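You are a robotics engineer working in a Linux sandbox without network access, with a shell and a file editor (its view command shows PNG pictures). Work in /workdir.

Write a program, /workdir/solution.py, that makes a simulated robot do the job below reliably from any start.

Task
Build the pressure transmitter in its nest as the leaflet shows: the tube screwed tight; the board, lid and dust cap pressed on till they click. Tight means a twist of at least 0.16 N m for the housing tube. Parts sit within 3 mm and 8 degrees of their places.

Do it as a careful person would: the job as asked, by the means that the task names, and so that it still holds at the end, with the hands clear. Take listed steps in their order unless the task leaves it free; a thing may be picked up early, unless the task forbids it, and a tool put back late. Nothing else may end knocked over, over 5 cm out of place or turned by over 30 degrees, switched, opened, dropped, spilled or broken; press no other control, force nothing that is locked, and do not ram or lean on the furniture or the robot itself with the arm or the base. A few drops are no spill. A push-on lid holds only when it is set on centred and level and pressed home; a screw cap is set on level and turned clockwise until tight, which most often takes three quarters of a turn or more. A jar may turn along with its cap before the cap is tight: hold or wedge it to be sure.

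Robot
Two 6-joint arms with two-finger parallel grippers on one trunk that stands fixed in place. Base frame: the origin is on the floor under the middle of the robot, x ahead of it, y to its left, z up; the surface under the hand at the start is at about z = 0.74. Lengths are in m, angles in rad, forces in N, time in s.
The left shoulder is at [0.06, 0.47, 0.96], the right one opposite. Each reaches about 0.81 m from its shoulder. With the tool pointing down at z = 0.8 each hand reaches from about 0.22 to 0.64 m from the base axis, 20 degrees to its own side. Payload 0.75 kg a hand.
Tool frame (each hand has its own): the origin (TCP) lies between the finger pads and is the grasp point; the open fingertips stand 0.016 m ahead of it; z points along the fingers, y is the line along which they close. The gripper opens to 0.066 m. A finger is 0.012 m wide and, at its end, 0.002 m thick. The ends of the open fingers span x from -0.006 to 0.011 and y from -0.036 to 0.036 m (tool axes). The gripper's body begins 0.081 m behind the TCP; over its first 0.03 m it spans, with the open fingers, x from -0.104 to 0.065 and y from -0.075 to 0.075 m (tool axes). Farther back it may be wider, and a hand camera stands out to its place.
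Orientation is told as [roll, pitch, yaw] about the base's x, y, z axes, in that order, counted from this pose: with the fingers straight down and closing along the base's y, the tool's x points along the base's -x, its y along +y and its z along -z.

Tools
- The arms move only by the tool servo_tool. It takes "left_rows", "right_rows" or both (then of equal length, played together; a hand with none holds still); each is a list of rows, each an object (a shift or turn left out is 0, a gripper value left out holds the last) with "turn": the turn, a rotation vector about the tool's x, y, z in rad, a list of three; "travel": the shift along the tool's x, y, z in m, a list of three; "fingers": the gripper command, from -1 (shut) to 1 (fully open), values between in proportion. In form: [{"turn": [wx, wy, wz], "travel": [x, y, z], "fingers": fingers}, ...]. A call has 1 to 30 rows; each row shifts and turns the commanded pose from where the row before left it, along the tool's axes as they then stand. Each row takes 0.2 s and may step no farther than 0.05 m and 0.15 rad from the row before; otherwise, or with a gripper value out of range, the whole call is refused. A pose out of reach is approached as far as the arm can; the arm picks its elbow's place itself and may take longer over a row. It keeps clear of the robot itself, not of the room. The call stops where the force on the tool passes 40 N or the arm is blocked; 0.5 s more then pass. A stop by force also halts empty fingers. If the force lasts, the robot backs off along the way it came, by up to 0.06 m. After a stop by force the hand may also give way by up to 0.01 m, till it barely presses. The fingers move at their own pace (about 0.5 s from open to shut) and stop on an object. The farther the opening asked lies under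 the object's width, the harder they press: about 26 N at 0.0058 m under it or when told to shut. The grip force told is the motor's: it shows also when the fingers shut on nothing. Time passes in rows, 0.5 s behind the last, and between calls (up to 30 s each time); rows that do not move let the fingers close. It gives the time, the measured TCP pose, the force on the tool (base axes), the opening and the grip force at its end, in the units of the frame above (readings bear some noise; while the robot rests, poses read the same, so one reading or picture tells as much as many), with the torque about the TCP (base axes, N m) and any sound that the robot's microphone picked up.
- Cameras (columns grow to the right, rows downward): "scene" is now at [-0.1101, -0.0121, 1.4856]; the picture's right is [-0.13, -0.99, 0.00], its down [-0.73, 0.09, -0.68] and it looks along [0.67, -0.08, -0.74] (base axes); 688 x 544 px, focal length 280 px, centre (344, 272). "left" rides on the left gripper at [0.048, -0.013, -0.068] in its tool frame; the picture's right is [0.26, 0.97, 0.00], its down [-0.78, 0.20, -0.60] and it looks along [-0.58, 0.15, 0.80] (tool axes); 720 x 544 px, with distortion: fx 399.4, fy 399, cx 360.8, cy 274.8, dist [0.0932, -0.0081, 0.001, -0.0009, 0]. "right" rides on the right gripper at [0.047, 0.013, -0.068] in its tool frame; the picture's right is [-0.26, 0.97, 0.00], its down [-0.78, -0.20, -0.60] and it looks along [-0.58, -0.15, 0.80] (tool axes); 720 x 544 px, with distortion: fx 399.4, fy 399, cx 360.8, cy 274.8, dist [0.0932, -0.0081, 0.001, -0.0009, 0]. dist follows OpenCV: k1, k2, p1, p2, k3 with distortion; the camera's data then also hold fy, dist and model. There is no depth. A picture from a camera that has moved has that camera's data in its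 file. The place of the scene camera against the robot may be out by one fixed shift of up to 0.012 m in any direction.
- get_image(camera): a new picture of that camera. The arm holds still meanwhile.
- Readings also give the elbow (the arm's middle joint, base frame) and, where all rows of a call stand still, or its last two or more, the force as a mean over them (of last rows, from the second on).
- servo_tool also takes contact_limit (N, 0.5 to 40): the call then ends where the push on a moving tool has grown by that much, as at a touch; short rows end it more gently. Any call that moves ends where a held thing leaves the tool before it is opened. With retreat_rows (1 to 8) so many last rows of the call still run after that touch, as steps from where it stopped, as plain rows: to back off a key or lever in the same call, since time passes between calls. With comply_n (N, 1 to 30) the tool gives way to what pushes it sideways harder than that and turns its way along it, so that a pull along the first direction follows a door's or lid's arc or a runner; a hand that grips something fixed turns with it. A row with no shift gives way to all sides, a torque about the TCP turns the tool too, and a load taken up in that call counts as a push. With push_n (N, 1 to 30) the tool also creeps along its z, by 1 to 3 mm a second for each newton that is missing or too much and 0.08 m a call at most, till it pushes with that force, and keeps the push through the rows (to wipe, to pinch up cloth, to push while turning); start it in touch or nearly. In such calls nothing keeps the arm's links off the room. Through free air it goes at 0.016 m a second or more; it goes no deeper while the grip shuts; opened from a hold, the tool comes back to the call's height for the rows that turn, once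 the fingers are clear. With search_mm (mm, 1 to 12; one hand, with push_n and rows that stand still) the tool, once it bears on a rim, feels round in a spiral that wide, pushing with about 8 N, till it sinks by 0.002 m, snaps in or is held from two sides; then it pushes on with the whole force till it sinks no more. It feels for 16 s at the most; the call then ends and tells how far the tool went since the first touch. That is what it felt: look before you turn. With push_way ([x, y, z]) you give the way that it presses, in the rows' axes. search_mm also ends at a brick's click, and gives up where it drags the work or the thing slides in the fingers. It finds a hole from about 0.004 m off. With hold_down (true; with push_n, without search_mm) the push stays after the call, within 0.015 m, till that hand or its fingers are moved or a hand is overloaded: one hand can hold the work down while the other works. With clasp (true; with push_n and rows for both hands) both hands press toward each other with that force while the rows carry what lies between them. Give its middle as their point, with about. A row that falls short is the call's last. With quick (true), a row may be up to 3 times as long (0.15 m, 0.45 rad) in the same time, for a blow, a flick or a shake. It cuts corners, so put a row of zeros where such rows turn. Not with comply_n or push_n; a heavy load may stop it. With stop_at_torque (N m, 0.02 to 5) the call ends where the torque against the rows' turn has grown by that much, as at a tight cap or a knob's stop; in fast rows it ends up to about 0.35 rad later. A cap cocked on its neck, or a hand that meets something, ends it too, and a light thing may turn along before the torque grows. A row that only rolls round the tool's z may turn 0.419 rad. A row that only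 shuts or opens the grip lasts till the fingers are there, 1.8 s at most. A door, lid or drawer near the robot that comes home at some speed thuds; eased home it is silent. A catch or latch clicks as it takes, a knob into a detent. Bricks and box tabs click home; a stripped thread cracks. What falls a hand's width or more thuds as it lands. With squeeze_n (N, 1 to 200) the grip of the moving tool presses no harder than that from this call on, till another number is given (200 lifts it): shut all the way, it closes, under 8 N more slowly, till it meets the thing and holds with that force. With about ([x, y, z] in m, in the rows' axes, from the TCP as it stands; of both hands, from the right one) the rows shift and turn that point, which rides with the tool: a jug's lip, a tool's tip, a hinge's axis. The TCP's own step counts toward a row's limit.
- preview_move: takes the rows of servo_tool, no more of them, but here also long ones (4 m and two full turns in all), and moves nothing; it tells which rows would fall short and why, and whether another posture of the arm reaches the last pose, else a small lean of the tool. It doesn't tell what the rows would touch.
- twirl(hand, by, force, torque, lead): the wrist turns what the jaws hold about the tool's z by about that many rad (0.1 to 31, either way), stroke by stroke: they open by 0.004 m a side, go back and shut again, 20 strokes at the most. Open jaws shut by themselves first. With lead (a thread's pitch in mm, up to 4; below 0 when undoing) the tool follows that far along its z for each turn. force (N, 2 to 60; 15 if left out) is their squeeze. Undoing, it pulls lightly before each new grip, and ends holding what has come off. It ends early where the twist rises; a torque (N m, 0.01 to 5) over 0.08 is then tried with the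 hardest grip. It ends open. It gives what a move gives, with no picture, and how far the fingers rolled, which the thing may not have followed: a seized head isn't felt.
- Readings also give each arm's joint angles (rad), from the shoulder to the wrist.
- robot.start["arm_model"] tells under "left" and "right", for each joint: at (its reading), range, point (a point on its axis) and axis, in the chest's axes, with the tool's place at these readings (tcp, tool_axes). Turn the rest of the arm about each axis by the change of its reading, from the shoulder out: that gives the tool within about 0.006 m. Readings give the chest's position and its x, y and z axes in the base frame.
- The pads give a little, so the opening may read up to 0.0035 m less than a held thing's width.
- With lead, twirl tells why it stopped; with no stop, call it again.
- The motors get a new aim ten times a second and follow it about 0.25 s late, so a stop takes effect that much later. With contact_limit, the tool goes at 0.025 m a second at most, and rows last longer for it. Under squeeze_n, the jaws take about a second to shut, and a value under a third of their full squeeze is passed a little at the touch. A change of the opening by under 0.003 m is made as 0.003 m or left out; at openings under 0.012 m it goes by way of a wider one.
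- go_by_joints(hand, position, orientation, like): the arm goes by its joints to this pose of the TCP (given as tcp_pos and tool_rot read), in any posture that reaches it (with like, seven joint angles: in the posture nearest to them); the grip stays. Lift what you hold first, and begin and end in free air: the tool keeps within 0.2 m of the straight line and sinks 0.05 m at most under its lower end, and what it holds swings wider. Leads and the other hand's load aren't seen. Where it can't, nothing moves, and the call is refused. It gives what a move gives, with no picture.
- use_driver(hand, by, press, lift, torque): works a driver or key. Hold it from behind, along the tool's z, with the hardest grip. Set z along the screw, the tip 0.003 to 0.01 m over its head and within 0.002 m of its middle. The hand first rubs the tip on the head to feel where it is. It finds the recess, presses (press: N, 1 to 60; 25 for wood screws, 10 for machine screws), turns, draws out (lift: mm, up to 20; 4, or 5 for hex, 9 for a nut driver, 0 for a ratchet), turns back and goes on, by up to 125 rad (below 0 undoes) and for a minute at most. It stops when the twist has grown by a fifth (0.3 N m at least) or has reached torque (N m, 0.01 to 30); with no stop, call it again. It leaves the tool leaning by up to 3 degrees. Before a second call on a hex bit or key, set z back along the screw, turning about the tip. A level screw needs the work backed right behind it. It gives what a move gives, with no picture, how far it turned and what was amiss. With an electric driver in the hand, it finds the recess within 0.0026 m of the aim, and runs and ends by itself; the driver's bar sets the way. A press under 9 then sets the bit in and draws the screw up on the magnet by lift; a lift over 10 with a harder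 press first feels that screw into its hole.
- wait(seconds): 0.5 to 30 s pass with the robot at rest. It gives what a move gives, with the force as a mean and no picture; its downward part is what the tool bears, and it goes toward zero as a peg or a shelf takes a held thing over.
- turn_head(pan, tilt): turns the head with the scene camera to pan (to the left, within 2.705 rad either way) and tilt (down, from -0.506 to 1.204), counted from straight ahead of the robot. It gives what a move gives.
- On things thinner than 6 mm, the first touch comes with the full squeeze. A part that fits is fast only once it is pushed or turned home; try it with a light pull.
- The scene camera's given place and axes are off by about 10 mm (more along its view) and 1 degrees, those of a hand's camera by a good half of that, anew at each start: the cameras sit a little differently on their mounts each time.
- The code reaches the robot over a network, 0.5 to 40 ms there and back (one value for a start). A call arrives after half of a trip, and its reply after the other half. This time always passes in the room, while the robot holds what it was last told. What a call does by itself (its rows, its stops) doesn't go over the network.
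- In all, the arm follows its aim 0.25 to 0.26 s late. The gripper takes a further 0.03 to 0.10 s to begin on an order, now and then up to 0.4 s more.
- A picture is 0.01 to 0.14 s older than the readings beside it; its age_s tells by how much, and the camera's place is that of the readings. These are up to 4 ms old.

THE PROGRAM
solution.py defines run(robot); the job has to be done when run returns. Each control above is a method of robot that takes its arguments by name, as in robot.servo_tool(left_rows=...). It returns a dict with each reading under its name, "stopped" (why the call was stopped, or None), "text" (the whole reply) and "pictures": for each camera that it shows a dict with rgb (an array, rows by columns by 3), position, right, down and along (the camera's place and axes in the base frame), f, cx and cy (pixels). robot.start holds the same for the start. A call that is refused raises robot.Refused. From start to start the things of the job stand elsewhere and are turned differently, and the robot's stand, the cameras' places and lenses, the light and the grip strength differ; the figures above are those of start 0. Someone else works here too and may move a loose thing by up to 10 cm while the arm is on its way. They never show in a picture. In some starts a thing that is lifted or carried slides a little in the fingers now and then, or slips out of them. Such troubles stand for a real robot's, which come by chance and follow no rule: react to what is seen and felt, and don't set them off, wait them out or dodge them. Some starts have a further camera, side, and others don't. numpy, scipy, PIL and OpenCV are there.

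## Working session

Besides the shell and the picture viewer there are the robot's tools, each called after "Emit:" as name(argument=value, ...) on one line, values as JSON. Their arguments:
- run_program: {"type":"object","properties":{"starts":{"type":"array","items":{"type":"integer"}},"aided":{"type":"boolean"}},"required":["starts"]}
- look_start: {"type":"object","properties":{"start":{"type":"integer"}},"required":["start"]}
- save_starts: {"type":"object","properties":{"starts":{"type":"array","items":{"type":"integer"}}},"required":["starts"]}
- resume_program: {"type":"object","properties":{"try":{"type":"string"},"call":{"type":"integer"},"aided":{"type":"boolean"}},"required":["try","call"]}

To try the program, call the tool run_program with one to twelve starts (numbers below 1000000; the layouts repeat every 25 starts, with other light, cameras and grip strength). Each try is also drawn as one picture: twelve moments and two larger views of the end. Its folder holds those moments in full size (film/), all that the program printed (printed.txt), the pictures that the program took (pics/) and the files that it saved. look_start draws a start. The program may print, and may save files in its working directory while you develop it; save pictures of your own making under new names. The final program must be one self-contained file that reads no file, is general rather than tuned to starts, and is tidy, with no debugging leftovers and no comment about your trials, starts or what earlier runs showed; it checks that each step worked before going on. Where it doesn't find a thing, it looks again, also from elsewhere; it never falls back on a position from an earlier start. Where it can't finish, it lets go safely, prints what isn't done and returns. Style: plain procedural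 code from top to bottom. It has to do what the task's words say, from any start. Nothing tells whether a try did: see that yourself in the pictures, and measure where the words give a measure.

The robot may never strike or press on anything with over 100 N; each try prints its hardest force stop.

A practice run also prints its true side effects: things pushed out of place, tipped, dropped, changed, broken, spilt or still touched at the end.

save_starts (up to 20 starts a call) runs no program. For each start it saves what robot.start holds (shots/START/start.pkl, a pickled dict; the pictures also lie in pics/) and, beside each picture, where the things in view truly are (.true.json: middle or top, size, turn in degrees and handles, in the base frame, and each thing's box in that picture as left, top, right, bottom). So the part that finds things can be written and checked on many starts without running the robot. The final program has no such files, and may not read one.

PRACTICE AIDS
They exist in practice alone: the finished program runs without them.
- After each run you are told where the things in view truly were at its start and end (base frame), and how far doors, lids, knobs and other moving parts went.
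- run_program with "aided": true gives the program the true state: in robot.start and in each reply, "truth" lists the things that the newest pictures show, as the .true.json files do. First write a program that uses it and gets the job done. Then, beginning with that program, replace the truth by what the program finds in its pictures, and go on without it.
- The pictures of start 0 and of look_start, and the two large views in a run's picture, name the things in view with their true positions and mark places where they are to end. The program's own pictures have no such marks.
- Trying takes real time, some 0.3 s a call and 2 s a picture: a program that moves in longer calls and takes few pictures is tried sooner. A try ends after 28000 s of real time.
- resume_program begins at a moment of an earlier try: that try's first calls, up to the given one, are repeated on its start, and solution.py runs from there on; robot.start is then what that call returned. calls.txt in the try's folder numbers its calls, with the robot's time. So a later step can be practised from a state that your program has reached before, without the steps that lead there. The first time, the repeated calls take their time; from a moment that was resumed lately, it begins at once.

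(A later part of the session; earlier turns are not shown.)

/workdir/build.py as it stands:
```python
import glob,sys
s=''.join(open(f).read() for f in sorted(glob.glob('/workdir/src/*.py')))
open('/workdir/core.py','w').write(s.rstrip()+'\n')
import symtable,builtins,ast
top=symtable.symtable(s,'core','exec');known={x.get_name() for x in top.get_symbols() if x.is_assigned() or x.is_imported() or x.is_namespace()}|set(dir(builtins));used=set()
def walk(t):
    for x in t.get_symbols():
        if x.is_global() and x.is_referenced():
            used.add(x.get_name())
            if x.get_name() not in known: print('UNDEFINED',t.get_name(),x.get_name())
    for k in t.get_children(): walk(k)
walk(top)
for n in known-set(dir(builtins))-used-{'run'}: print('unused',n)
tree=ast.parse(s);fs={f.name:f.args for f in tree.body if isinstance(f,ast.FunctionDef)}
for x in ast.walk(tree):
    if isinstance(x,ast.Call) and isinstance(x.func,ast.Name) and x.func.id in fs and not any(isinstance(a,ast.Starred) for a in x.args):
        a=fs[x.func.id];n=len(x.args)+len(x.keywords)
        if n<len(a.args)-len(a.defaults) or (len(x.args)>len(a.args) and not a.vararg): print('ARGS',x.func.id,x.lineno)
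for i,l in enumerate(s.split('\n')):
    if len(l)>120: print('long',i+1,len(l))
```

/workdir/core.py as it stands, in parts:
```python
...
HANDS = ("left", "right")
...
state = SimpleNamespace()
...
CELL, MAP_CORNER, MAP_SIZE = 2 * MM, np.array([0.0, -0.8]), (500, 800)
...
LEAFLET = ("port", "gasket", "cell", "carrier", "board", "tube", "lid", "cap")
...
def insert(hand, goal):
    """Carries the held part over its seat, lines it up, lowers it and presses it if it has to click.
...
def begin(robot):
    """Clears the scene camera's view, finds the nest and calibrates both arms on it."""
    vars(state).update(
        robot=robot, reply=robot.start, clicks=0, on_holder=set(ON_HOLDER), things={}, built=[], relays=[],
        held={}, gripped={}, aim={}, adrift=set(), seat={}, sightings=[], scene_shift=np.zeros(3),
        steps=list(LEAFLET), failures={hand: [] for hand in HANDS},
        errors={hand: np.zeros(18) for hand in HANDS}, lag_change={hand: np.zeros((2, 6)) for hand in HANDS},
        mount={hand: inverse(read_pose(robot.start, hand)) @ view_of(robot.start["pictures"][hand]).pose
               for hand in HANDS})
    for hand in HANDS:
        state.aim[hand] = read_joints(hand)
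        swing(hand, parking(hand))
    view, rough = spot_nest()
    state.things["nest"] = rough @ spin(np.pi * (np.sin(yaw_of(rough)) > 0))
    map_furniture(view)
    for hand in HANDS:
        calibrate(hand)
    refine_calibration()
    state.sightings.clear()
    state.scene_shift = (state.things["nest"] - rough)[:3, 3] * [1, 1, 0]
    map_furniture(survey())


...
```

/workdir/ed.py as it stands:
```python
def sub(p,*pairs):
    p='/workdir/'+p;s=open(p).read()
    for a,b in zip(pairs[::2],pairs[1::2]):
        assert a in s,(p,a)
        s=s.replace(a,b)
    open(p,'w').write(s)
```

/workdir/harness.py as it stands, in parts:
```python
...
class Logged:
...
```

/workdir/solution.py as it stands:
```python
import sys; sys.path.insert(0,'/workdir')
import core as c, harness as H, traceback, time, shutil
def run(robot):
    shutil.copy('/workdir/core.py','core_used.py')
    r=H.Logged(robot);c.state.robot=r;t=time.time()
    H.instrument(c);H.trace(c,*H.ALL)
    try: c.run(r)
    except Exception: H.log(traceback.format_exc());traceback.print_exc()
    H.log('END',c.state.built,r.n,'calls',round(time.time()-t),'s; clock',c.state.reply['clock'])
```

```bash
cd /workdir && cat src/40_vision.py; sed -n 37,200p src/45_colour.py
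```

```text
# ---------------------------------------------------------------- fitting shapes to pictures

def project(view, points):
    """The pixels of points that are given in the camera's frame."""
    depth = np.maximum(points[..., 2], MM)
    x, y = np.clip(points[..., 0] / depth, -2, 2), np.clip(points[..., 1] / depth, -2, 2)
    k1, k2, p1, p2, _ = view.dist
    r = x * x + y * y
    scale = 1 + k1 * r + k2 * r * r
    return np.stack([x * scale + 2 * p1 * x * y + p2 * (r + 2 * x * x),
                     y * scale + p1 * (r + 2 * y * y) + 2 * p2 * x * y], -1) * view.focal + view.centre


def pixels_of(view, points):
    return project(view, apply(inverse(view.pose), points))


def in_picture(view, pixels):
    return ((pixels > 5) & (pixels < np.array(view.rgb.shape[1::-1]) - 6)).all(1)


def on_plane(view, pixels, height):
    """Where the rays through these pixels meet a level plane."""
    flat = ((np.array(pixels, float) - view.centre) / view.focal).reshape(-1, 1, 2)
    flat = cv2.undistortPoints(flat, np.eye(3), view.dist)[:, 0]
    rays = np.c_[flat, np.ones(len(flat))] @ view.pose[:3, :3].T
    return view.pose[:3, 3] + rays * ((height - view.pose[2, 3]) / np.minimum(rays[:, 2:], -0.02))


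def view_of(picture):
    left, _, right = np.linalg.svd(np.c_[picture["right"], picture["down"], picture["along"]])
    image = cv2.GaussianBlur(picture["rgb"].astype(np.float32), (0, 0), 0.7)
    soft = cv2.GaussianBlur(image, (0, 0), 1.0)
    return SimpleNamespace(rgb=picture["rgb"], image=image, pose=frame(left @ right, picture["position"]),
                           slopes=(cv2.Sobel(soft, -1, 1, 0) / 8, cv2.Sobel(soft, -1, 0, 1) / 8),
                           focal=np.array([picture["f"], picture.get("fy", picture["f"])]),
                           centre=np.array([picture["cx"], picture["cy"]]),
                           dist=np.array(picture.get("dist", np.zeros(5)), float), fingers=[])


def camera_pose(hand, joints, errors=None):
    errors = state.errors[hand] if errors is None else errors
    return chain(hand, true_joints(hand, joints, errors))[0] @ state.mount[hand] @ nudge(errors[12:])


def look(hand):
    """A picture of a hand's camera, with its calibrated pose and the fingers that may be in its way."""
    view = view_of(state.robot.get_image(camera=hand)["pictures"][hand])
    view.hand, view.width = hand, opening(hand)
    view.joints = solve_joints(hand, view.pose @ inverse(state.mount[hand]))
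    view.tool = chain(hand, true_joints(hand, view.joints))[0]
    view.pose = camera_pose(hand, view.joints)
    view.fingers = finger_poses(view.tool, view.width) + finger_poses(tool_pose(OTHER[hand]), opening(OTHER[hand]))
    return view


def hidden(name, pose, eye, points, margin=0.0):
    """Which points a shape hides from an eye."""
    solid, back = SHAPES[name], inverse(pose)
    eye, rays = apply(back, eye), apply(back, points) - apply(back, eye)
    length = np.linalg.norm(rays, axis=1)
    covered = np.zeros(len(points), bool)
    near = np.linalg.norm(np.cross(rays, solid.middle - eye), axis=1) < (solid.radius + margin) * length
    for planes in solid.planes if near.any() else ():
        rate = rays[near] @ planes[:, :3].T
        crossing = -(planes[:, :3] @ eye + planes[:, 3] - margin + 2e-5) / np.where(np.abs(rate) < 1e-12, 1e-12, rate)
        enter, leave = np.where(rate < 0, crossing, -9).max(1), np.where(rate >= 0, crossing, 9).min(1)
        covered[near] |= (enter < leave) & (leave > 0) & (enter < 1 - 0.2 * MM / length[near])
    return covered


def outline(view, name, pose, others=(), gap=3.0):
    """Points along the edges of a shape that a camera can see, and the edges' directions."""
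    solid, eye = SHAPES[name], view.pose[:3, 3]
    facing = solid.faces[..., :3] @ apply(inverse(pose), eye) + solid.faces[..., 3] > 0
    ends = apply(pose, solid.ends[(facing[:, 0] != facing[:, 1]) | (solid.sharp & facing.any(1))])
    seen = apply(inverse(view.pose), ends)
    length = np.linalg.norm(np.diff(project(view, seen), axis=1)[:, 0], axis=1) * (seen[..., 2].min(1) > 0.015)
    total = np.cumsum(length)
    along = np.arange(gap / 2, length.sum() - 1e-6, gap)
    edge = np.searchsorted(total, along)
    ways = ends[edge, 1] - ends[edge, 0]
    points = ends[edge, 1] - ways * ((total[edge] - along) / length[edge])[:, None]
    keep = in_picture(view, pixels_of(view, points))
    screens = [(name, pose, 0)] + [(n, p, 0) for n, p in others] + [("finger", p, 0.5 * MM) for p in view.fingers]
    for screen, place, margin in screens:
        keep[keep] = ~hidden(screen, place, eye, points[keep], margin)
    return points[keep], ways[keep] / np.linalg.norm(ways[keep], axis=1)[:, None]


def edge_pixels(view, points, ways):
    """The pixels of edge points and the directions across the edges."""
    pixels = pixels_of(view, points)
    along = pixels_of(view, points + 0.1 * MM * ways) - pixels
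    along /= np.linalg.norm(along, axis=1)[:, None] + 1e-12
    return pixels, np.c_[-along[:, 1], along[:, 0]]


def snap(view, pixels, across, reach):
    """How far from each pixel the best edge of the picture lies, and how clear it is (0 to 1)."""
    steps = np.arange(-reach - 1, reach + 1.01, 0.5)
    colours = 0
    for aside in (-1.3, 0, 1.3):
        grid = (pixels + aside * across[:, ::-1] * [1, -1])[:, None] + across[:, None] * steps[:, None]
        colours = colours + cv2.remap(view.image, grid.astype(np.float32), None, cv2.INTER_CUBIC,
                                      borderMode=cv2.BORDER_REPLICATE) / 3
    slope = np.linalg.norm(colours[:, 2:] - colours[:, :-2], axis=2)
    before, here, after = slope[:, :-2], slope[:, 1:-1], slope[:, 2:]
    merit = np.sqrt(here) * np.exp(-0.8 * (steps[2:-2] / reach) ** 2) * ((here >= before) & (here > after))
    best = np.arange(len(pixels)), merit.argmax(1)
    a, b, c = before[best], here[best], after[best]
    clear = np.clip((b - 3) / 6, 0, 1) * (merit[best] > 0)
    return np.where(clear > 0, steps[2:-2][best[1]] + 0.25 * (a - c) / np.minimum(a - 2 * b + c, -1e-6), 0), clear


def edge_strength(gx, gy, across):
    """How well the picture's slopes tell of an edge that runs the expected way (0 to 1)."""
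    right = np.linalg.norm(gx * across[..., :1] + gy * across[..., 1:], axis=-1)
    wrong = np.linalg.norm(gx * across[..., 1:] - gy * across[..., :1], axis=-1)
    return np.maximum(right - 1.5 * wrong, 0) / (right + 4)


def best_shift(view, pixels, across, reach, step=2):
    """The shift in the picture that lays these edges best on its own, and how well (0 to 1)."""
    if len(pixels) < 10:
        return np.zeros(2), 0.0
    steps = np.arange(-(reach // step), reach // step + 1) * step
    shifts = np.stack(np.meshgrid(steps, steps), -1).reshape(-1, 1, 2)
    at = np.clip(np.rint(pixels).astype(int) + shifts, 0, np.array(view.rgb.shape[1::-1]) - 1)
    scores = edge_strength(*(slope[at[..., 1], at[..., 0]] for slope in view.slopes), across).mean(1)
    return shifts[scores.argmax(), 0], scores.max()


def aligned(view, name, pose, turns=(-6, -3, 0, 3, 6), reach=12, others=()):
    """Turns and shifts a resting thing till its edges lie best on those of the picture. Returns (score, pose)."""
    middle, found = apply(pose, SHAPES[name].middle), []
    for angle in turns:
        turned = about(middle, spin(angle * DEG)) @ pose
        pixel_shift, score = best_shift(view, *edge_pixels(view, *outline(view, name, turned, others, 5)), reach)
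        found.append((score, shift(*(on_plane(view, [pixels_of(view, middle) + pixel_shift], middle[2])[0] - middle))
                      @ turned))
    return max(found, key=lambda pair: pair[0])


def unknown(name, pose, spread, axes=None):
    """A pose to be fitted. The spread (3 mm, 3 degrees) tells how far it may be off along and about the axes."""
    if axes is None:
        axes = frame(place=apply(pose, SHAPES[name].middle))
    return SimpleNamespace(name=name, start=pose, pose=pose, axes=axes, change=np.zeros(6),
                           spread=np.array(spread, float) * np.repeat([MM, DEG], 3))


def displace(body, change):
    body.change, body.pose = change, body.axes @ nudge(change) @ inverse(body.axes) @ body.start


def edge_rates(view, points, across, axes):
    """How fast edge points cross their edges in the picture as they move along and about the axes."""
    here = pixels_of(view, points)
    rate = np.stack([((pixels_of(view, points + 1e-6 * e) - here) * across).sum(1) * 1e6 for e in np.eye(3)], 1)
    return np.c_[rate @ axes[:3, :3], np.cross(points - axes[:3, 3], rate) @ axes[:3, :3]]


def fit(views, bodies, reaches=(8, 5, 3, 2, 2), screens=(), camera_spread=(0.5, 0.15)):
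    """Fits bodies and cameras together to the edges in the pictures.

    Each body gets its pose, the count of its edge points in view, the share of them that was found (support) and
    the covariance of its change. Returns the cameras with theirs.
    """
    cameras = [unknown(None, v.pose, np.repeat(camera_spread, 3), v.pose) for v in views]
    views = [SimpleNamespace(**vars(v)) for v in views]
    every = cameras + bodies
    slots = [slice(6 * i, 6 * i + 6) for i in range(len(every))]
    for reach in reaches:
        prior = np.concatenate([u.spread for u in every]) ** -2
        normal, pull = np.diag(prior), -prior * np.concatenate([u.change for u in every])
        for body in bodies:
            body.count, body.support = 0, 0.0
        for (view, camera, own), (body, slot) in itertools.product(zip(views, cameras, slots),
                                                                   zip(bodies, slots[len(views):])):
            view.pose = camera.pose
            others = [(b.name, b.pose) for b in bodies if b is not body] + list(screens)
            points, ways = outline(view, body.name, body.pose, others)
            if len(points) == 0:
                continue
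            pixels, across = edge_pixels(view, points, ways)
            offset, clear = snap(view, pixels, across, reach)
            rates = np.zeros((len(points), len(prior)))
            rates[:, own] = -edge_rates(view, points, across, camera.axes)
            rates[:, slot] = edge_rates(view, points, across, body.axes)
            weight = clear / (1 + (offset / (0.2 * reach + 0.1)) ** 2) / 2
            normal += rates.T @ (rates * weight[:, None])
            pull += rates.T @ (weight * offset)
            body.count += len(points)
            body.support += np.sum((clear > 0.1) & (np.abs(offset) < 1.0))
        covariance = np.linalg.inv(normal)
        step = covariance @ pull
        for u, slot in zip(every, slots):
            displace(u, u.change + step[slot])
            u.covariance = covariance[slot, slot]
    for body in bodies:
        body.support /= max(body.count, 1)
    return cameras


def likely_changes(views, body, screens, scale, count):
    """Draws many changes of a body's pose, and gives those that lay its edges best on the pictures' own."""
    steps, rates, profiles = np.arange(-60, 61), [np.zeros((1, 6))], [np.zeros((1, 121))]
    for view in views:
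        points, ways = outline(view, body.name, body.pose, screens, 6)
        if len(points):
            pixels, across = edge_pixels(view, points, ways)
            grid = (pixels[:, None] + across[:, None] * steps[:, None]).astype(np.float32)
            profiles.append(edge_strength(*(cv2.remap(s, grid, None, cv2.INTER_LINEAR) for s in view.slopes),
                                          across[:, None]))
            rates.append(edge_rates(view, points, across, body.axes))
    rates, profiles = np.vstack(rates), np.vstack(profiles)
    draws = np.random.default_rng(0).normal(size=(5000, 6)) * scale
    offsets = (draws * body.spread) @ rates.T
    scores = profiles[np.arange(len(rates)), np.clip(np.rint(offsets).astype(int), -60, 60) + 60].mean(1)
    best = []
    for _ in range(count):
        best.append(scores.argmax())
        scores[np.abs(offsets - offsets[best[-1]]).mean(1) < 2.5] = -1
    return body.change + draws[best] * body.spread


def sought(views, body, screens):
    """The body, fitted from the best of several starts within its spread."""
    tries = []
    for change in likely_changes(views, body, screens, 1.0, 4):
        one = SimpleNamespace(**vars(body))
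        displace(one, change)
        displace(one, likely_changes(views, one, screens, 0.25, 1)[0])
        fit(views, [one], (4, 3, 2, 2), screens, (0.2, 0.05))
        tries.append(one)
    return max(tries, key=lambda one: one.support - 0.004 * np.sum((one.change / one.spread) ** 2))
def resting(name, lean, yaw, place):
    """The pose of a thing that lies on the bench with its middle over a place."""
    pose = spin(yaw) @ frame(turn([lean * DEG, 0, 0] if name == "board" or "carrier" in name else [0, lean * DEG, 0]))
    lowest = apply(pose, SHAPES[name].corners)[:, 2].min()
    return shift(*(place[:2] - apply(pose, SHAPES[name].middle)[:2]), BENCH - lowest) @ pose


def middle_of(name, pose=None):
    return apply(state.things[name] if pose is None else pose, SHAPES[name].middle)


def leaning(pose):
    return abs(pose[2, 2]) < 0.95


def shadow(view, name, pose, corner, cell, size, height):
    """What a thing covers of a level plane, as the camera sees it."""
    eye, mask = view.pose[:3, 3], np.zeros(size, np.uint8)
    for solid in SHAPES[name].solids:
        rays = apply(pose, solid) - eye
        cells = (eye[:2] + rays[:, :2] * (height - eye[2]) / np.minimum(rays[:, 2:], -5 * MM) - corner) / cell
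        cv2.fillConvexPoly(mask, cv2.convexHull(np.rint(cells[:, ::-1] * 8).astype(np.int32)), 1, shift=3)
    return mask


def from_above(view, images, corner, cell, size, height):
    """Lays pictures out on a level plane."""
    grid = np.moveaxis(np.indices(size), 0, -1) * cell + corner
    pixels = pixels_of(view, np.dstack([grid, np.full(size, height)])).astype(np.float32)
    return [cv2.remap(image, pixels, None, cv2.INTER_LINEAR) for image in images]


def match_colour(view, name, poses, others, height, centre, reach, cell, peaks):
    """Slides a thing in each of these poses around a centre, and scores it by its colour and the mat around it."""
    rim = 1.8 * SHAPES[name].radius + 10 * MM
    size, corner = tuple((2 * (np.array(reach) + rim) / cell).astype(int)), centre[:2] - reach - rim
    own = np.max([view.masks[colour] for colour in COLOUR[name].split(" or ")], 0)
    own, mat, seen = from_above(view, [own, view.masks["mat"], getattr(view, "bench", np.ones_like(own))],
                                corner, cell, size, height)
    for other, pose in others + [("finger", finger) for finger in view.fingers]:
        seen *= 1 - cv2.dilate(shadow(view, other, pose, corner, cell, size, height), disc_of(2 * cell, cell))
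    found, side = [], int(2 * rim / cell)
    for pose in poses:
        inside = shadow(view, name, pose, centre[:2] - rim, cell, (side, side), height)
        around = cv2.dilate(inside, disc_of(5 * MM + 2 * cell, cell)) - cv2.dilate(inside, disc_of(cell, cell))
        within, beside = (lambda image, t=t: cv2.matchTemplate(image, t / np.float32(t.sum()), cv2.TM_CCORR)
                          for t in (inside, around))
        scores = (within(own * seen) / np.maximum(within(seen), 0.7)
                  - 0.5 * beside((own + 1 - mat) * seen) / np.maximum(beside(seen), 0.7))
        for _ in range(peaks):
            peak = np.unravel_index(scores.argmax(), scores.shape)
            found.append((scores[peak], shift(*(np.array(peak) * cell - reach)) @ pose))
            cv2.circle(scores, (int(peak[1]), int(peak[0])), int(0.03 / cell), -9, -1)
    return found


def spot(view, name, centre, reach, cell, leans, peaks=1):
    """The (score, pose) pairs of the ways that a thing may rest around a centre, the best first.

    A tube that stands mirrors the mat all round, and is known by its dark mouth.
    """
    if not hasattr(view, "masks"):
        view.masks = colour_masks(view)
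    poses, ends, others = [], [], things_but(name)
    for lean in leans:
        period = PERIOD.get(name, 0) if lean % 180 == 0 else 360
        (ends if name == "tube" and not period else poses).extend(
            resting(name, lean, yaw * DEG, centre) for yaw in range(0, period or 1, 15))
    found = match_colour(view, name, poses, others, BENCH + 0.012, centre, reach, cell, peaks)
    if ends:
        top = shift(*centre[:2], BENCH + 0.08)
        for score, mouth in match_colour(view, "mouth", [top], others, top[2, 3], centre, reach, cell, peaks):
            found += [(0.8 * score, mouth @ inverse(top) @ end) for end in ends]
    return sorted(found, key=lambda pair: -pair[0])


def survey():
    """A picture of the scene camera. Its bench mask leaves out the robot and what stands around the mat."""
    view = view_of(state.robot.get_image(camera="scene")["pictures"]["scene"])
    view.pose = shift(*state.scene_shift) @ view.pose
    view.masks = colour_masks(view)
    scale = view.focal[0] / 0.95
    other = cv2.medianBlur((view.masks["mat"] == 0).astype(np.uint8), 5)
    labels = cv2.connectedComponents(cv2.morphologyEx(other, cv2.MORPH_OPEN, disc_of(0.04 * scale, 1)))[1]
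    large = np.bincount(labels.ravel()) > (0.25 * scale) ** 2
    view.bench = 1 - cv2.dilate(((labels > 0) & large[labels]).astype(np.float32), disc_of(0.006 * scale, 1))
    return view


def map_furniture(view):
    """All that hides the far part of the mat counts as standing there; from its foot it rises like the leaflet."""
    free = from_above(view, [view.bench], MAP_CORNER, CELL, MAP_SIZE, BENCH)[0] > 0.5
    free[:int(0.55 / CELL)] = True
    depth = cv2.distanceTransform((~free).astype(np.uint8), cv2.DIST_L2, 5) * CELL
    state.furniture = np.where(free, 0, np.minimum(0.08 + 2.7 * depth, 0.28)).astype(np.float32)
    state.furniture[:int(PLATE_FRONT / CELL)] = PLATE_HEIGHT


def spot_in_scene(view, name, leans):
    """Spots a thing anywhere on the mat. The mat's side edges are easily mistaken for one, and come last."""
    found = spot(view, name, np.array([0.47, 0, 0]), np.array([0.29, 0.63]), 3 * MM, leans, 3)
    return sorted(found, key=lambda pair: max(abs(pair[1][1, 3]) - 0.45, 0) - pair[0])


def aimed(hand, point, distance, slant, swivel, roll):
    """The tool pose from which a hand's camera has a point in its middle, this far beyond the fingers."""
    tool = slanted(bearing(hand, point) + swivel * DEG, slant * DEG) @ spin(roll * DEG)
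    tool[:3, 3] = point - tool[:3, :3] @ apply(state.mount[hand], [0, 0, 0.084 + distance])
    return tool


def go_to_see(hand, point, distance, slant, swivel=0, roll=0, floor=0.0, sees=None):
    """Goes to the safe viewpoint that is nearest to the wished one (and that passes a test, if one is given)."""
    changes = sorted(itertools.product((0, 0.025, 0.05, 0.09, 0.14, 0.2), (0, -10, 10, -20, 20, 30),
                                       (0, -15, 15, -30, 30, -50, 50)),
                     key=lambda c: c[0] / 0.025 + abs(c[1]) / 9 + abs(c[2]) / 16)
    poses = np.array([aimed(hand, point, distance + d, slant + s, swivel + w, roll) for d, s, w in changes])
    heights = height_map(beside=OTHER[hand], floor=floor)
    if opening(hand) < OPEN - 3 * MM:
        set_fingers(hand, OPEN)
    safe = reachable(hand, poses) & (headroom(heights, poses, moving_points(hand), 15 * MM) > 12 * MM)
    for pose in itertools.islice(filter(sees or (lambda _: True), poses[safe]), 3):
        if travel(hand, pose):
            return True
    return False
```

```bash
cd /workdir && cat src/50_calib.py; grep -n -i -E '#|"""' core.py | grep -i -E 'trial|start [0-9]|earlier run|debug|test|tuned|practice|truth' ; grep -n -E 'open\(|pickle|print\(|import ' core.py
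```

```text
# ---------------------------------------------------------------- calibration
# The errors of an arm: 6 joint offsets, 6 sags per metre of lever, and 6 for the camera's seat on the gripper.

ERROR_SPREAD = np.array([0.02, 0.03, 0.03, 0.05, 0.05, 0.08, 1e-6, 0.015, 0.015, 0.01, 0.02, 1e-6,
                         0.005, 0.005, 0.007, 0.012, 0.012, 0.012])
FIXED = [1e-3] * 6


def whitener(covariance, floor):
    """The matrix that turns a miss into standard deviations; the floor (mm, degrees) adds to the covariance."""
    return np.linalg.inv(np.linalg.cholesky(covariance + np.diag(np.repeat([floor[0] * MM, floor[1] * DEG], 3) ** 2)))


def seat_camera(hand, views):
    """Finds the camera's seat on the gripper from the fingertips in its pictures."""
    share = np.linspace(0, 1, 14)[:, None, None]
    edge = (TIP_EDGES[:, 0] + share * (TIP_EDGES[:, 1] - TIP_EDGES[:, 0])).reshape(-1, 3)
    way = np.tile(TIP_EDGES[:, 1] - TIP_EDGES[:, 0], (len(share), 1))
    way /= np.linalg.norm(way, axis=1)[:, None]
    views = [SimpleNamespace(**vars(v)) for v in views]
    for view in views:
        tips = finger_poses(np.eye(4), view.width)
        view.points = np.vstack([apply(tip, edge) for tip in tips])
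        view.ways = np.vstack([way @ tip[:3, :3].T for tip in tips])
    view, guesses = views[0], []
    for depth, roll in itertools.product(np.arange(-16, 17, 4) * MM, (-DEG, 0, DEG)):
        view.pose = state.mount[hand] @ nudge([0, 0, depth, 0, 0, roll])
        pixel_shift, score = best_shift(view, *edge_pixels(view, view.points, view.ways), 69, 3)
        guesses.append((score, np.r_[-pixel_shift / view.focal * (0.088 - depth), depth, 0, 0, roll]))
    change = max(guesses, key=lambda guess: guess[0])[1]
    prior = np.diag(ERROR_SPREAD[12:] ** -2)
    for reach in (10, 8, 6, 4, 3, 2, 2):
        normal, pull, found = prior.copy(), -prior @ change, []
        for view in views:
            view.pose = state.mount[hand] @ nudge(change)
            keep = in_picture(view, pixels_of(view, view.points))
            pixels, across = edge_pixels(view, view.points[keep], view.ways[keep])
            offset, clear = snap(view, pixels, across, reach)
            rates = -edge_rates(view, view.points[keep], across, view.pose)
            weight = clear / (1 + (offset / (0.2 * reach + 0.1)) ** 2)
            normal += rates.T @ (rates * weight[:, None])
            pull += rates.T @ (weight * offset)
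            found.append(np.mean((clear > 0.1) & (np.abs(offset) < 1)))
        change = change + np.linalg.solve(normal, pull)
    if np.mean(found) < 0.85:
        return False
    state.seat[hand] = change, whitener(np.linalg.inv(normal), (0.2, 0.05))
    state.errors[hand][12:] = change
    return True


def recalibrate():
    """Solves for the errors of both arms and the nest's pose from all sightings of the nest."""
    def nest_of(values):
        return shift(*values[36:39]) @ spin(values[39])

    def misses(values):
        errors = dict(zip(HANDS, values[:36].reshape(2, 18)))
        out = [errors[hand] / ERROR_SPREAD for hand in HANDS] + [[(values[38] - BENCH) / MM]]
        out += [white @ (errors[hand][12:] - change) for hand, (change, white) in state.seat.items()]
        for view in state.sightings:
            camera = camera_pose(view.hand, view.joints, errors[view.hand])
            out.append(view.white @ change_of(inverse(nest_of(values) @ view.seen_from) @ camera))
        return np.concatenate(out)

    nest = state.things["nest"]
    start = np.r_[state.errors["left"], state.errors["right"], nest[:3, 3], yaw_of(nest)]
    values = least_squares(misses, start, x_scale=np.r_[ERROR_SPREAD, ERROR_SPREAD, [0.01] * 4], loss="soft_l1",
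                           f_scale=3, max_nfev=8).x
    state.errors = dict(zip(HANDS, values[:36].reshape(2, 18)))
    state.things["nest"] = nest_of(values)


def place_camera(view, reaches):
    """Notes in a view from where it saw the nest. Returns the share of the nest's edges that was found."""
    nest = unknown("nest", state.things["nest"], FIXED)
    camera = fit([view], [nest], reaches, camera_spread=(15, 5))[0]
    view.seen_from, view.white = inverse(nest.pose) @ camera.pose, whitener(camera.covariance, (0.2, 0.04))
    return nest.support * (nest.count > 150)


def sight_nest(view):
    """Finds the nest in a picture, trying several heights of the camera, and adds that to the calibration."""
    nest, tries = state.things["nest"], []
    view.masks = colour_masks(view)
    for height in (0, -8, 8, -16, 16, -24, 24, -32, 32):
        trial = SimpleNamespace(**{**vars(view), "pose": shift(z=height * MM) @ view.pose})
        seen = next(pose for _, pose in spot(trial, "nest", nest[:3, 3], np.array([0.07, 0.07]), 2 * MM, [0])
                    if abs(wrap(yaw_of(pose) - yaw_of(nest), np.pi)) < 25 * DEG)
        seen = seen @ spin(np.pi * (abs(wrap(yaw_of(seen) - yaw_of(nest))) > np.pi / 2))
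        trial.pose, trial.fingers = nest @ inverse(aligned(trial, "nest", seen)[1]) @ trial.pose, []
        tries.append((place_camera(trial, (12, 12, 10, 8, 8, 5, 4, 3, 2, 2)), trial))
        if tries[-1][0] > 0.8:
            break
    support, best = max(tries, key=lambda pair: pair[0])
    if support > 0.5:
        del best.masks, best.slopes
        state.sightings.append(best)
        recalibrate()
    return support > 0.5


def spot_nest():
    """Turns the head till the scene camera shows the nest, known by its blue socket. Returns the view and the pose."""
    for pan, tilt in ((0, 0.95), (0.25, 0.85), (-0.25, 0.85)):
        state.robot.turn_head(pan=pan, tilt=tilt)
        view = survey()
        for score, pose in spot_in_scene(view, "nest", [0]):
            rim = pixels_of(view, apply(pose, disc(40, 25, 25, 12) * MM)).astype(np.float32)
            if score > 0.4 and cv2.remap(view.masks["blue"], rim[None], None, cv2.INTER_LINEAR).mean() > 0.6:
                return view, pose
    raise Stuck("the nest was not found")


def calibrate(hand):
    """Looks at the fingertips, then at the nest from several sides."""
    views = []
    for width in (0.03, OPEN):
        set_fingers(hand, width)
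        views.append(look(hand))
    seated = seat_camera(hand, views)
    count = 0
    for wish in ((0.2, 0, 0, 0), (0.13, 25, 0, 0), (0.11, 5, 40, 0), (0.09, -10, 0, 0), (0.11, 5, -40, 0),
                 (0.11, 25, -25, 50), (0.11, 25, 25, -50), (0.16, 10, 20, 0), (0.16, 10, -20, 0)):
        if count < 7 and go_to_see(hand, apply(state.things["nest"], [0, 0, 0.02]), *wish, floor=CLUTTER):
            view = look(hand)
            seated = seated or seat_camera(hand, [view] + views)
            count += sight_nest(view)
    park(hand)
    if count < 4 or not seated:
        raise Stuck(f"the {hand} arm could not be calibrated on the nest")


def refine_calibration():
    """Reads all pictures of the nest again, starting from where the calibration puts their cameras."""
    for reach in (4, 3, 2, 2):
        for view in state.sightings:
            view.pose = camera_pose(view.hand, view.joints)
            place_camera(view, (reach, reach))
        recalibrate()
943:    """Goes to the safe viewpoint that is nearest to the wished one (and that passes a test, if one is given)."""
1189:    """A test of tool poses: whether the camera would see a thing past the others."""
7:import contextlib
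8:import functools
9:import itertools
10:from types import SimpleNamespace
12:import cv2
13:import numpy as np
14:from scipy.optimize import least_squares
15:from scipy.spatial import ConvexHull
16:from scipy.spatial.transform import Rotation
2040:        print(f"Stopped: {reason}.")
2044:    print(f"Not done: {', '.join(missing())}." if missing() else "The transmitter is built.")
```

```bash
cd /workdir && python3 - <<'E'
from ed import sub
sub('src/90_run.py',"        steps=list(LEAFLET), failures={hand: [] for hand in HANDS},\n","        steps=list(LEAFLET), furniture=np.zeros(MAP_SIZE, np.float32), failures={hand: [] for hand in HANDS},\n")
E
python3 build.py && cp core.py solution.py && cp core.py fallback_080.py && cd /tmp && python3 -c "
import importlib.util as u
s=u.spec_from_file_location('s','/workdir/solution.py');m=u.module_from_spec(s);s.loader.exec_module(m);print(m.run)"
```

```text
<function run at 0x7f577aebaca0>
```

Emit:
run_program(starts=[173,174,175,176,177,178,179,180,181,182,183,184])

```text
start 173: the program ran to its end; ended at 1096 s after 730 calls; force stops 0; side effects: none; picture: runs/080_start173/film.png
truly, at the start (base frame, m): pressure port middle [0.427, 0.084, 0.766], turned -110.0 degrees; sealing gasket middle [0.428, 0.221, 0.772], turned -76.0 degrees; measuring cell middle [0.481, -0.117, 0.747], turned -12.0 degrees; board carrier middle [0.553, 0.345, 0.752], turned -37.0 degrees; circuit board middle [0.436, 0.187, 0.781], turned -76.0 degrees; housing tube middle [0.356, -0.079, 0.761], turned 151.0 degrees; connector lid middle [0.384, 0.011, 0.754], turned -158.0 degrees; dust cap middle [0.355, -0.177, 0.748], turned -141.0 degrees; parts holder middle [0.425, 0.23, 0.757], turned -76.0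 degrees; transmitter leaflet middle [0.699, -0.107, 0.873], turned -92.0 degrees
truly, at the end (base frame, m): pressure port middle [0.45, 0.0, 0.777], turned -151.0 degrees; housing tube middle [0.45, 0.0, 0.825], turned 179.0 degrees; connector lid middle [0.45, 0.0, 0.873], turned -143.0 degrees; dust cap middle [0.45, 0.0, 0.883], turned -125.0 degrees; parts holder middle [0.427, 0.23, 0.757], turned -75.0 degrees
The transmitter is built.

start 174: the program ran to its end; ended at 1102 s after 690 calls; force stops 0; side effects: none; picture: runs/080_start174/film.png
truly, at the start (base frame, m): pressure port middle [0.338, 0.02, 0.766], turned 70.0 degrees; sealing gasket middle [0.413, 0.233, 0.772], turned -116.0 degrees; measuring cell middle [0.425, 0.025, 0.747], turned 106.0 degrees; board carrier middle [0.547, 0.095, 0.752], turned 176.0 degrees; circuit board middle [0.397, 0.201, 0.781], turned -116.0 degrees; housing tube middle [0.59, -0.232, 0.761], turned 90.0 degrees; connector lid middle [0.27, -0.152, 0.754], turned -37.0 degrees; dust cap middle [0.362, -0.077, 0.748], turned 152.0 degrees; parts holder middle [0.417, 0.241, 0.757], turned -116.0 degrees
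truly, at the end (base frame, m): pressure port middle [0.45, 0.099, 0.777], turned 30.0 degrees; housing tube middle [0.45, 0.099, 0.825], turned -116.0 degrees; connector lid middle [0.45, 0.099, 0.873], turned 10.0 degrees; dust cap middle [0.45, 0.099, 0.883], turned 169.0 degrees; parts holder middle [0.417, 0.241, 0.757], turned -116.0 degrees
The transmitter is built.

start 175: the program ran to its end; ended at 1055 s after 726 calls; force stops 0; side effects: none; picture: runs/080_start175/film.png
truly, at the start (base frame, m): pressure port middle [0.354, 0.103, 0.766], turned 108.0 degrees; sealing gasket middle [0.497, 0.217, 0.772], turned -84.0 degrees; measuring cell middle [0.35, 0.226, 0.747], turned -161.0 degrees; board carrier middle [0.388, -0.038, 0.752], turned 143.0 degrees; circuit board middle [0.501, 0.183, 0.781], turned -84.0 degrees; housing tube middle [0.398, -0.266, 0.761], turned 33.0 degrees; connector lid middle [0.479, -0.174, 0.754], turned -147.0 degrees; dust cap middle [0.555, -0.16, 0.748], turned -34.0 degrees; parts holder middle [0.496, 0.227, 0.757], turned -84.0 degrees; transmitter leaflet middle [0.748, -0.083, 0.873], turned -85.0 degrees
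truly, at the end (base frame, m): pressure port middle [0.45, 0.0, 0.777], turned 89.0 degrees; housing tube middle [0.45, 0.0, 0.825], turned -73.0 degrees; connector lid middle [0.45, 0.0, 0.873], turned -131.0 degrees; dust cap middle [0.45, 0.0, 0.883], turned -32.0 degrees; parts holder middle [0.496, 0.227, 0.757], turned -84.0 degrees
The transmitter is built.

start 176: the program ran to its end; ended at 1193 s after 776 calls; force stops 0; side effects: none; picture: runs/080_start176/film.png
truly, at the start (base frame, m): pressure port middle [0.543, 0.083, 0.766], turned -62.0 degrees; sealing gasket middle [0.438, 0.134, 0.772], turned -91.0 degrees; measuring cell middle [0.451, 0.256, 0.747], turned -76.0 degrees; board carrier middle [0.513, -0.044, 0.752], turned 55.0 degrees; circuit board middle [0.438, 0.099, 0.781], turned -91.0 degrees; housing tube middle [0.414, -0.259, 0.761], turned -66.0 degrees; connector lid middle [0.445, -0.16, 0.754], turned 113.0 degrees; dust cap middle [0.515, -0.115, 0.748], turned 138.0 degrees; parts holder middle [0.438, 0.144, 0.757], turned -91.0 degrees
truly, at the end (base frame, m): pressure port middle [0.45, 0.0, 0.777], turned 88.0 degrees; housing tube middle [0.45, 0.0, 0.825], turned -73.0 degrees; connector lid middle [0.45, 0.0, 0.873], turned 114.0 degrees; dust cap middle [0.45, 0.0, 0.883], turned 153.0 degrees; parts holder middle [0.439, 0.143, 0.757], turned -90.0 degrees
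The transmitter is built.

start 177: the program ran to its end; ended at 1189 s after 763 calls; force stops 0; side effects: none; picture: runs/080_start177/film.png
truly, at the start (base frame, m): pressure port middle [0.399, 0.102, 0.766], turned 15.0 degrees; sealing gasket middle [0.501, 0.256, 0.772], turned -81.0 degrees; measuring cell middle [0.607, 0.18, 0.747], turned -77.0 degrees; board carrier middle [0.558, 0.077, 0.752], turned 55.0 degrees; circuit board middle [0.507, 0.222, 0.781], turned -81.0 degrees; housing tube middle [0.565, -0.004, 0.761], turned -27.0 degrees; connector lid middle [0.518, -0.179, 0.754], turned 6.0 degrees; dust cap middle [0.447, -0.019, 0.748], turned -178.0 degrees; parts holder middle [0.5, 0.266, 0.757], turned -81.0 degrees
truly, at the end (base frame, m): pressure port middle [0.5, 0.1, 0.777], turned 29.0 degrees; housing tube middle [0.5, 0.1, 0.825], turned -158.0 degrees; connector lid middle [0.5, 0.1, 0.873], turned 93.0 degrees; dust cap middle [0.5, 0.1, 0.883], turned -178.0 degrees; parts holder middle [0.5, 0.266, 0.757], turned -80.0 degrees
The transmitter is built.

start 178: the program ran to its end; ended at 1239 s after 799 calls; force stops 0; side effects: none; picture: runs/080_start178/film.png
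truly, at the start (base frame, m): pressure port middle [0.434, 0.228, 0.766], turned 107.0 degrees; measuring cell middle [0.476, -0.009, 0.747], turned 17.0 degrees; board carrier middle [0.577, 0.052, 0.752], turned -95.0 degrees; circuit board middle [0.318, 0.032, 0.781], turned -106.0 degrees; housing tube middle [0.547, -0.25, 0.761], turned 15.0 degrees; connector lid middle [0.384, -0.267, 0.754], turned -139.0 degrees; dust cap middle [0.446, -0.287, 0.748], turned -92.0 degrees; parts holder middle [0.33, 0.076, 0.757], turned -106.0 degrees; transmitter leaflet middle [0.753, -0.076, 0.873], turned -90.0 degrees
truly, at the end (base frame, m): pressure port middle [0.45, -0.1, 0.777], turned 88.0 degrees; housing tube middle [0.45, -0.1, 0.825], turned 173.0 degrees; connector lid middle [0.45, -0.1, 0.873], turned -124.0 degrees; dust cap middle [0.45, -0.1, 0.883], turned -59.0 degrees; parts holder middle [0.329, 0.075, 0.757], turned -106.0 degrees
The transmitter is built.

start 179: the program ran to its end; ended at 58 s after 24 calls; force stops 0; side effects: none; picture: runs/080_start179/film.png
truly, at the start (base frame, m): pressure port middle [0.465, 0.311, 0.766], turned 5.0 degrees; sealing gasket middle [0.556, 0.26, 0.772], turned -84.0 degrees; measuring cell middle [0.65, 0.239, 0.747], turned 136.0 degrees; board carrier middle [0.558, 0.391, 0.752], turned -36.0 degrees; circuit board middle [0.559, 0.225, 0.781], turned -84.0 degrees; housing tube middle [0.474, 0.115, 0.761], turned -97.0 degrees; connector lid middle [0.375, -0.188, 0.754], turned 160.0 degrees; dust cap middle [0.607, -0.261, 0.748], turned -76.0 degrees; parts holder middle [0.555, 0.269, 0.757], turned -84.0 degrees
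truly, at the end (base frame, m): pressure port middle [0.465, 0.311, 0.766], turned 5.0 degrees; sealing gasket middle [0.556, 0.26, 0.772], turned -84.0 degrees; measuring cell middle [0.65, 0.239, 0.747], turned 136.0 degrees; board carrier middle [0.558, 0.391, 0.752], turned -36.0 degrees; circuit board middle [0.559, 0.225, 0.781], turned -84.0 degrees; housing tube middle [0.474, 0.115, 0.761], turned -97.0 degrees; connector lid middle [0.375, -0.188, 0.754], turned 160.0 degrees; dust cap middle [0.607, -0.261, 0.748], turned -76.0 degrees; parts holder middle [0.555, 0.269, 0.757], turned -84.0 degrees
Stopped: the left arm could not be calibrated on the nest.
Not done: port, gasket, cell, carrier, board, tube, lid, cap.

start 180: the program ran to its end; ended at 1168 s after 757 calls; force stops 0; side effects: none; picture: runs/080_start180/film.png
truly, at the start (base frame, m): pressure port middle [0.561, 0.115, 0.766], turned 52.0 degrees; sealing gasket middle [0.362, 0.168, 0.772], turned -100.0 degrees; measuring cell middle [0.506, 0.235, 0.747], turned -155.0 degrees; board carrier middle [0.522, 0.305, 0.752], turned 88.0 degrees; circuit board middle [0.356, 0.133, 0.781], turned -100.0 degrees; housing tube middle [0.43, -0.073, 0.761], turned -108.0 degrees; connector lid middle [0.542, -0.104, 0.754], turned -63.0 degrees; dust cap middle [0.523, -0.249, 0.748], turned -11.0 degrees; parts holder middle [0.364, 0.178, 0.757], turned -100.0 degrees
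truly, at the end (base frame, m): pressure port middle [0.45, 0.05, 0.777], turned 88.0 degrees; housing tube middle [0.45, 0.05, 0.825], turned -162.0 degrees; connector lid middle [0.45, 0.05, 0.873], turned -48.0 degrees; dust cap middle [0.45, 0.05, 0.883], turned 17.0 degrees; parts holder middle [0.364, 0.177, 0.757], turned -99.0 degrees
The transmitter is built.

start 181: the program ran to its end; ended at 1133 s after 761 calls; force stops 0; side effects: none; picture: runs/080_start181/film.png
truly, at the start (base frame, m): pressure port middle [0.465, 0.131, 0.766], turned -159.0 degrees; sealing gasket middle [0.492, 0.24, 0.772], turned -73.0 degrees; measuring cell middle [0.589, 0.248, 0.747], turned 109.0 degrees; board carrier middle [0.558, 0.123, 0.752], turned -140.0 degrees; circuit board middle [0.502, 0.207, 0.781], turned -73.0 degrees; housing tube middle [0.436, -0.182, 0.761], turned -147.0 degrees; connector lid middle [0.55, -0.008, 0.754], turned -133.0 degrees; dust cap middle [0.299, 0.032, 0.748], turned -71.0 degrees; parts holder middle [0.489, 0.25, 0.757], turned -73.0 degrees; transmitter leaflet middle [0.757, 0.043, 0.873], turned -98.0 degrees
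truly, at the end (base frame, m): pressure port middle [0.45, 0.05, 0.777], turned 149.0 degrees; housing tube middle [0.45, 0.05, 0.825], turned -152.0 degrees; connector lid middle [0.45, 0.05, 0.873], turned -113.0 degrees; dust cap middle [0.45, 0.05, 0.883], turned -56.0 degrees; parts holder middle [0.488, 0.251, 0.757], turned -73.0 degrees
The transmitter is built.

start 182: the program ran to its end; ended at 1196 s after 788 calls; force stops 0; side effects: none; picture: runs/080_start182/film.png
truly, at the start (base frame, m): pressure port middle [0.615, 0.15, 0.766], turned -97.0 degrees; sealing gasket middle [0.428, 0.161, 0.772], turned -119.0 degrees; measuring cell middle [0.417, 0.324, 0.747], turned -4.0 degrees; board carrier middle [0.52, 0.343, 0.752], turned -170.0 degrees; circuit board middle [0.411, 0.13, 0.781], turned -119.0 degrees; housing tube middle [0.601, -0.031, 0.761], turned 73.0 degrees; connector lid middle [0.515, -0.127, 0.754], turned -12.0 degrees; dust cap middle [0.31, -0.178, 0.748], turned 73.0 degrees; parts holder middle [0.433, 0.169, 0.757], turned -119.0 degrees
truly, at the end (base frame, m): pressure port middle [0.5, 0.0, 0.777], turned -152.0 degrees; housing tube middle [0.5, 0.0, 0.825], turned 173.0 degrees; connector lid middle [0.5, 0.0, 0.873], turned 2.0 degrees; dust cap middle [0.5, 0.0, 0.883], turned 118.0 degrees; parts holder middle [0.434, 0.169, 0.757], turned -119.0 degrees
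The transmitter is built.

start 183: the program ran to its end; ended at 1320 s after 854 calls; force stops 0; side effects: none; picture: runs/080_start183/film.png
truly, at the start (base frame, m): pressure port middle [0.251, 0.208, 0.764], turned 75.0 degrees; sealing gasket middle [0.379, 0.185, 0.772], turned -64.0 degrees; measuring cell middle [0.341, 0.02, 0.747], turned 51.0 degrees; board carrier middle [0.339, 0.33, 0.752], turned -67.0 degrees; circuit board middle [0.394, 0.153, 0.781], turned -64.0 degrees; housing tube middle [0.541, -0.104, 0.761], turned -55.0 degrees; connector lid middle [0.534, 0.01, 0.754], turned -133.0 degrees; dust cap middle [0.497, -0.198, 0.748], turned -172.0 degrees; parts holder middle [0.374, 0.194, 0.757], turned -64.0 degrees; transmitter leaflet middle [0.738, 0.064, 0.873], turned -81.0 degrees
truly, at the end (base frame, m): pressure port middle [0.45, 0.0, 0.777], turned -92.0 degrees; housing tube middle [0.45, 0.0, 0.825], turned 164.0 degrees; connector lid middle [0.45, 0.0, 0.873], turned -135.0 degrees; dust cap middle [0.45, 0.0, 0.883], turned -155.0 degrees; parts holder middle [0.375, 0.193, 0.757], turned -63.0 degrees
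The transmitter is built.

start 184: the program ran to its end; ended at 1210 s after 767 calls; force stops 0; side effects: none; picture: runs/080_start184/film.png
truly, at the start (base frame, m): pressure port middle [0.336, 0.283, 0.766], turned -59.0 degrees; sealing gasket middle [0.568, 0.359, 0.772], turned -61.0 degrees; measuring cell middle [0.603, 0.215, 0.747], turned 21.0 degrees; board carrier middle [0.459, 0.285, 0.752], turned 70.0 degrees; circuit board middle [0.584, 0.328, 0.781], turned -61.0 degrees; housing tube middle [0.492, 0.098, 0.761], turned 76.0 degrees; connector lid middle [0.487, -0.058, 0.754], turned 129.0 degrees; dust cap middle [0.449, -0.116, 0.748], turned 134.0 degrees; parts holder middle [0.563, 0.368, 0.757], turned -61.0 degrees
truly, at the end (base frame, m): pressure port middle [0.5, 0.2, 0.777], turned -31.0 degrees; housing tube middle [0.5, 0.2, 0.825], turned 68.0 degrees; connector lid middle [0.5, 0.2, 0.873], turned 143.0 degrees; dust cap middle [0.5, 0.2, 0.883], turned 178.0 degrees; parts holder middle [0.563, 0.368, 0.757], turned -61.0 degrees
The transmitter is built.
```

```bash
cd /workdir; ls runs/080_start179/pics/*.png; cat pp.py; cat runs/080_start179/pics/007_left.json; python3 pp.py 3 0.62 080_start179 005_scene 007_left 009_left 011_left 013_left 015_left 017_left 019_left 021_left
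```

```text
runs/080_start179/pics/000_left.png
runs/080_start179/pics/000_right.png
runs/080_start179/pics/000_scene.png
runs/080_start179/pics/004_scene.png
runs/080_start179/pics/006_left.png
runs/080_start179/pics/008_left.png
runs/080_start179/pics/011_left.png
runs/080_start179/pics/013_left.png
runs/080_start179/pics/016_left.png
runs/080_start179/pics/018_left.png
runs/080_start179/pics/021_left.png
runs/080_start179/pics/024_left.png
runs/080_start179/pics/027_left.png
"""pp.py cols scale run name... -> v/a.png from saved pics"""
import sys,cv2,numpy as np
cols,s,run=int(sys.argv[1]),float(sys.argv[2]),sys.argv[3];ims=[]
for n in sys.argv[4:]:
    im=cv2.imread(f'runs/{run}/pics/{n}.png')
    if 'scene' not in n: im=im[::-1,::-1]
    im=cv2.copyMakeBorder(np.ascontiguousarray(im),0,0,0,720-im.shape[1],cv2.BORDER_CONSTANT);im=cv2.resize(im,None,fx=s,fy=s,interpolation=cv2.INTER_AREA)
    cv2.putText(im,n,(5,18),0,.6,(0,255,255),2);ims.append(im)
while len(ims)%cols: ims.append(ims[0]*0)
cv2.imwrite('v/a.png',np.vstack([np.hstack(ims[i:i+cols]) for i in range(0,len(ims),cols)]))cat: runs/080_start179/pics/007_left.json: No such file or directory
[ WARN:0@0.011] global loadsave.cpp:275 findDecoder imread_('runs/080_start179/pics/005_scene.png'): can't open/read file: check file path/integrity
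Traceback (most recent call last):
  File "/workdir/pp.py", line 7, in <module>
    im=cv2.copyMakeBorder(np.ascontiguousarray(im),0,0,0,720-im.shape[1],cv2.BORDER_CONSTANT);im=cv2.resize(im,None,fx=s,fy=s,interpolation=cv2.INTER_AREA)
                                                             ^^^^^^^^
AttributeError: 'NoneType' object has no attribute 'shape'
```

```bash
cd /workdir && cat runs/080_start179/pics/006_left.json; echo; python3 pp.py 3 0.62 080_start179 004_scene 006_left 011_left 013_left 016_left 018_left 021_left 024_left 027_left
```

```text
{"position": [0.2519, 0.444, 1.0683], "right": [-0.1083, 0.9941, 0.0012], "down": [0.7996, 0.0864, 0.5943], "along": [0.5907, 0.0653, -0.8043], "f": 399.4, "cx": 360.8, "cy": 274.8, "fy": 399.0, "dist": [0.0932, -0.0081, 0.001, -0.0009, 0], "model": "radial", "age_s": 0.034}
```

View /workdir/v/a.png

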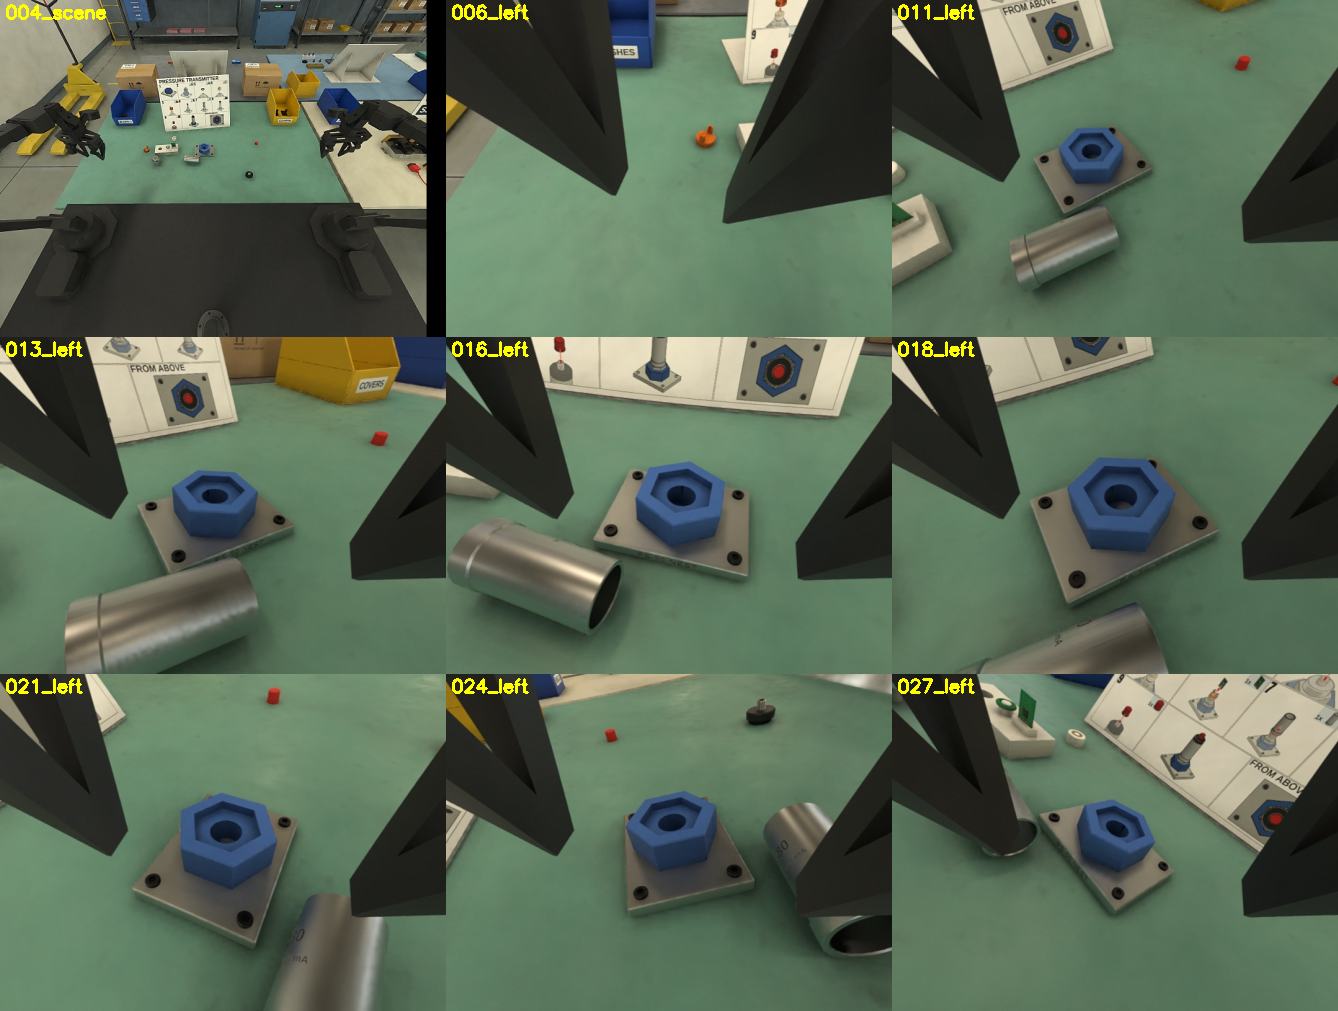

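```bash
cd /workdir && cat > solution.py <<'E'
import sys; sys.path.insert(0,'/workdir')
import core as c, harness as H, traceback
def run(robot):
    r=H.Logged(robot);c.state.robot=r
    try: c.begin(r)
    except Exception as e: print(repr(e))
    print(c.state.errors,c.state.seat.keys())
E
```

```text
(no output)
```

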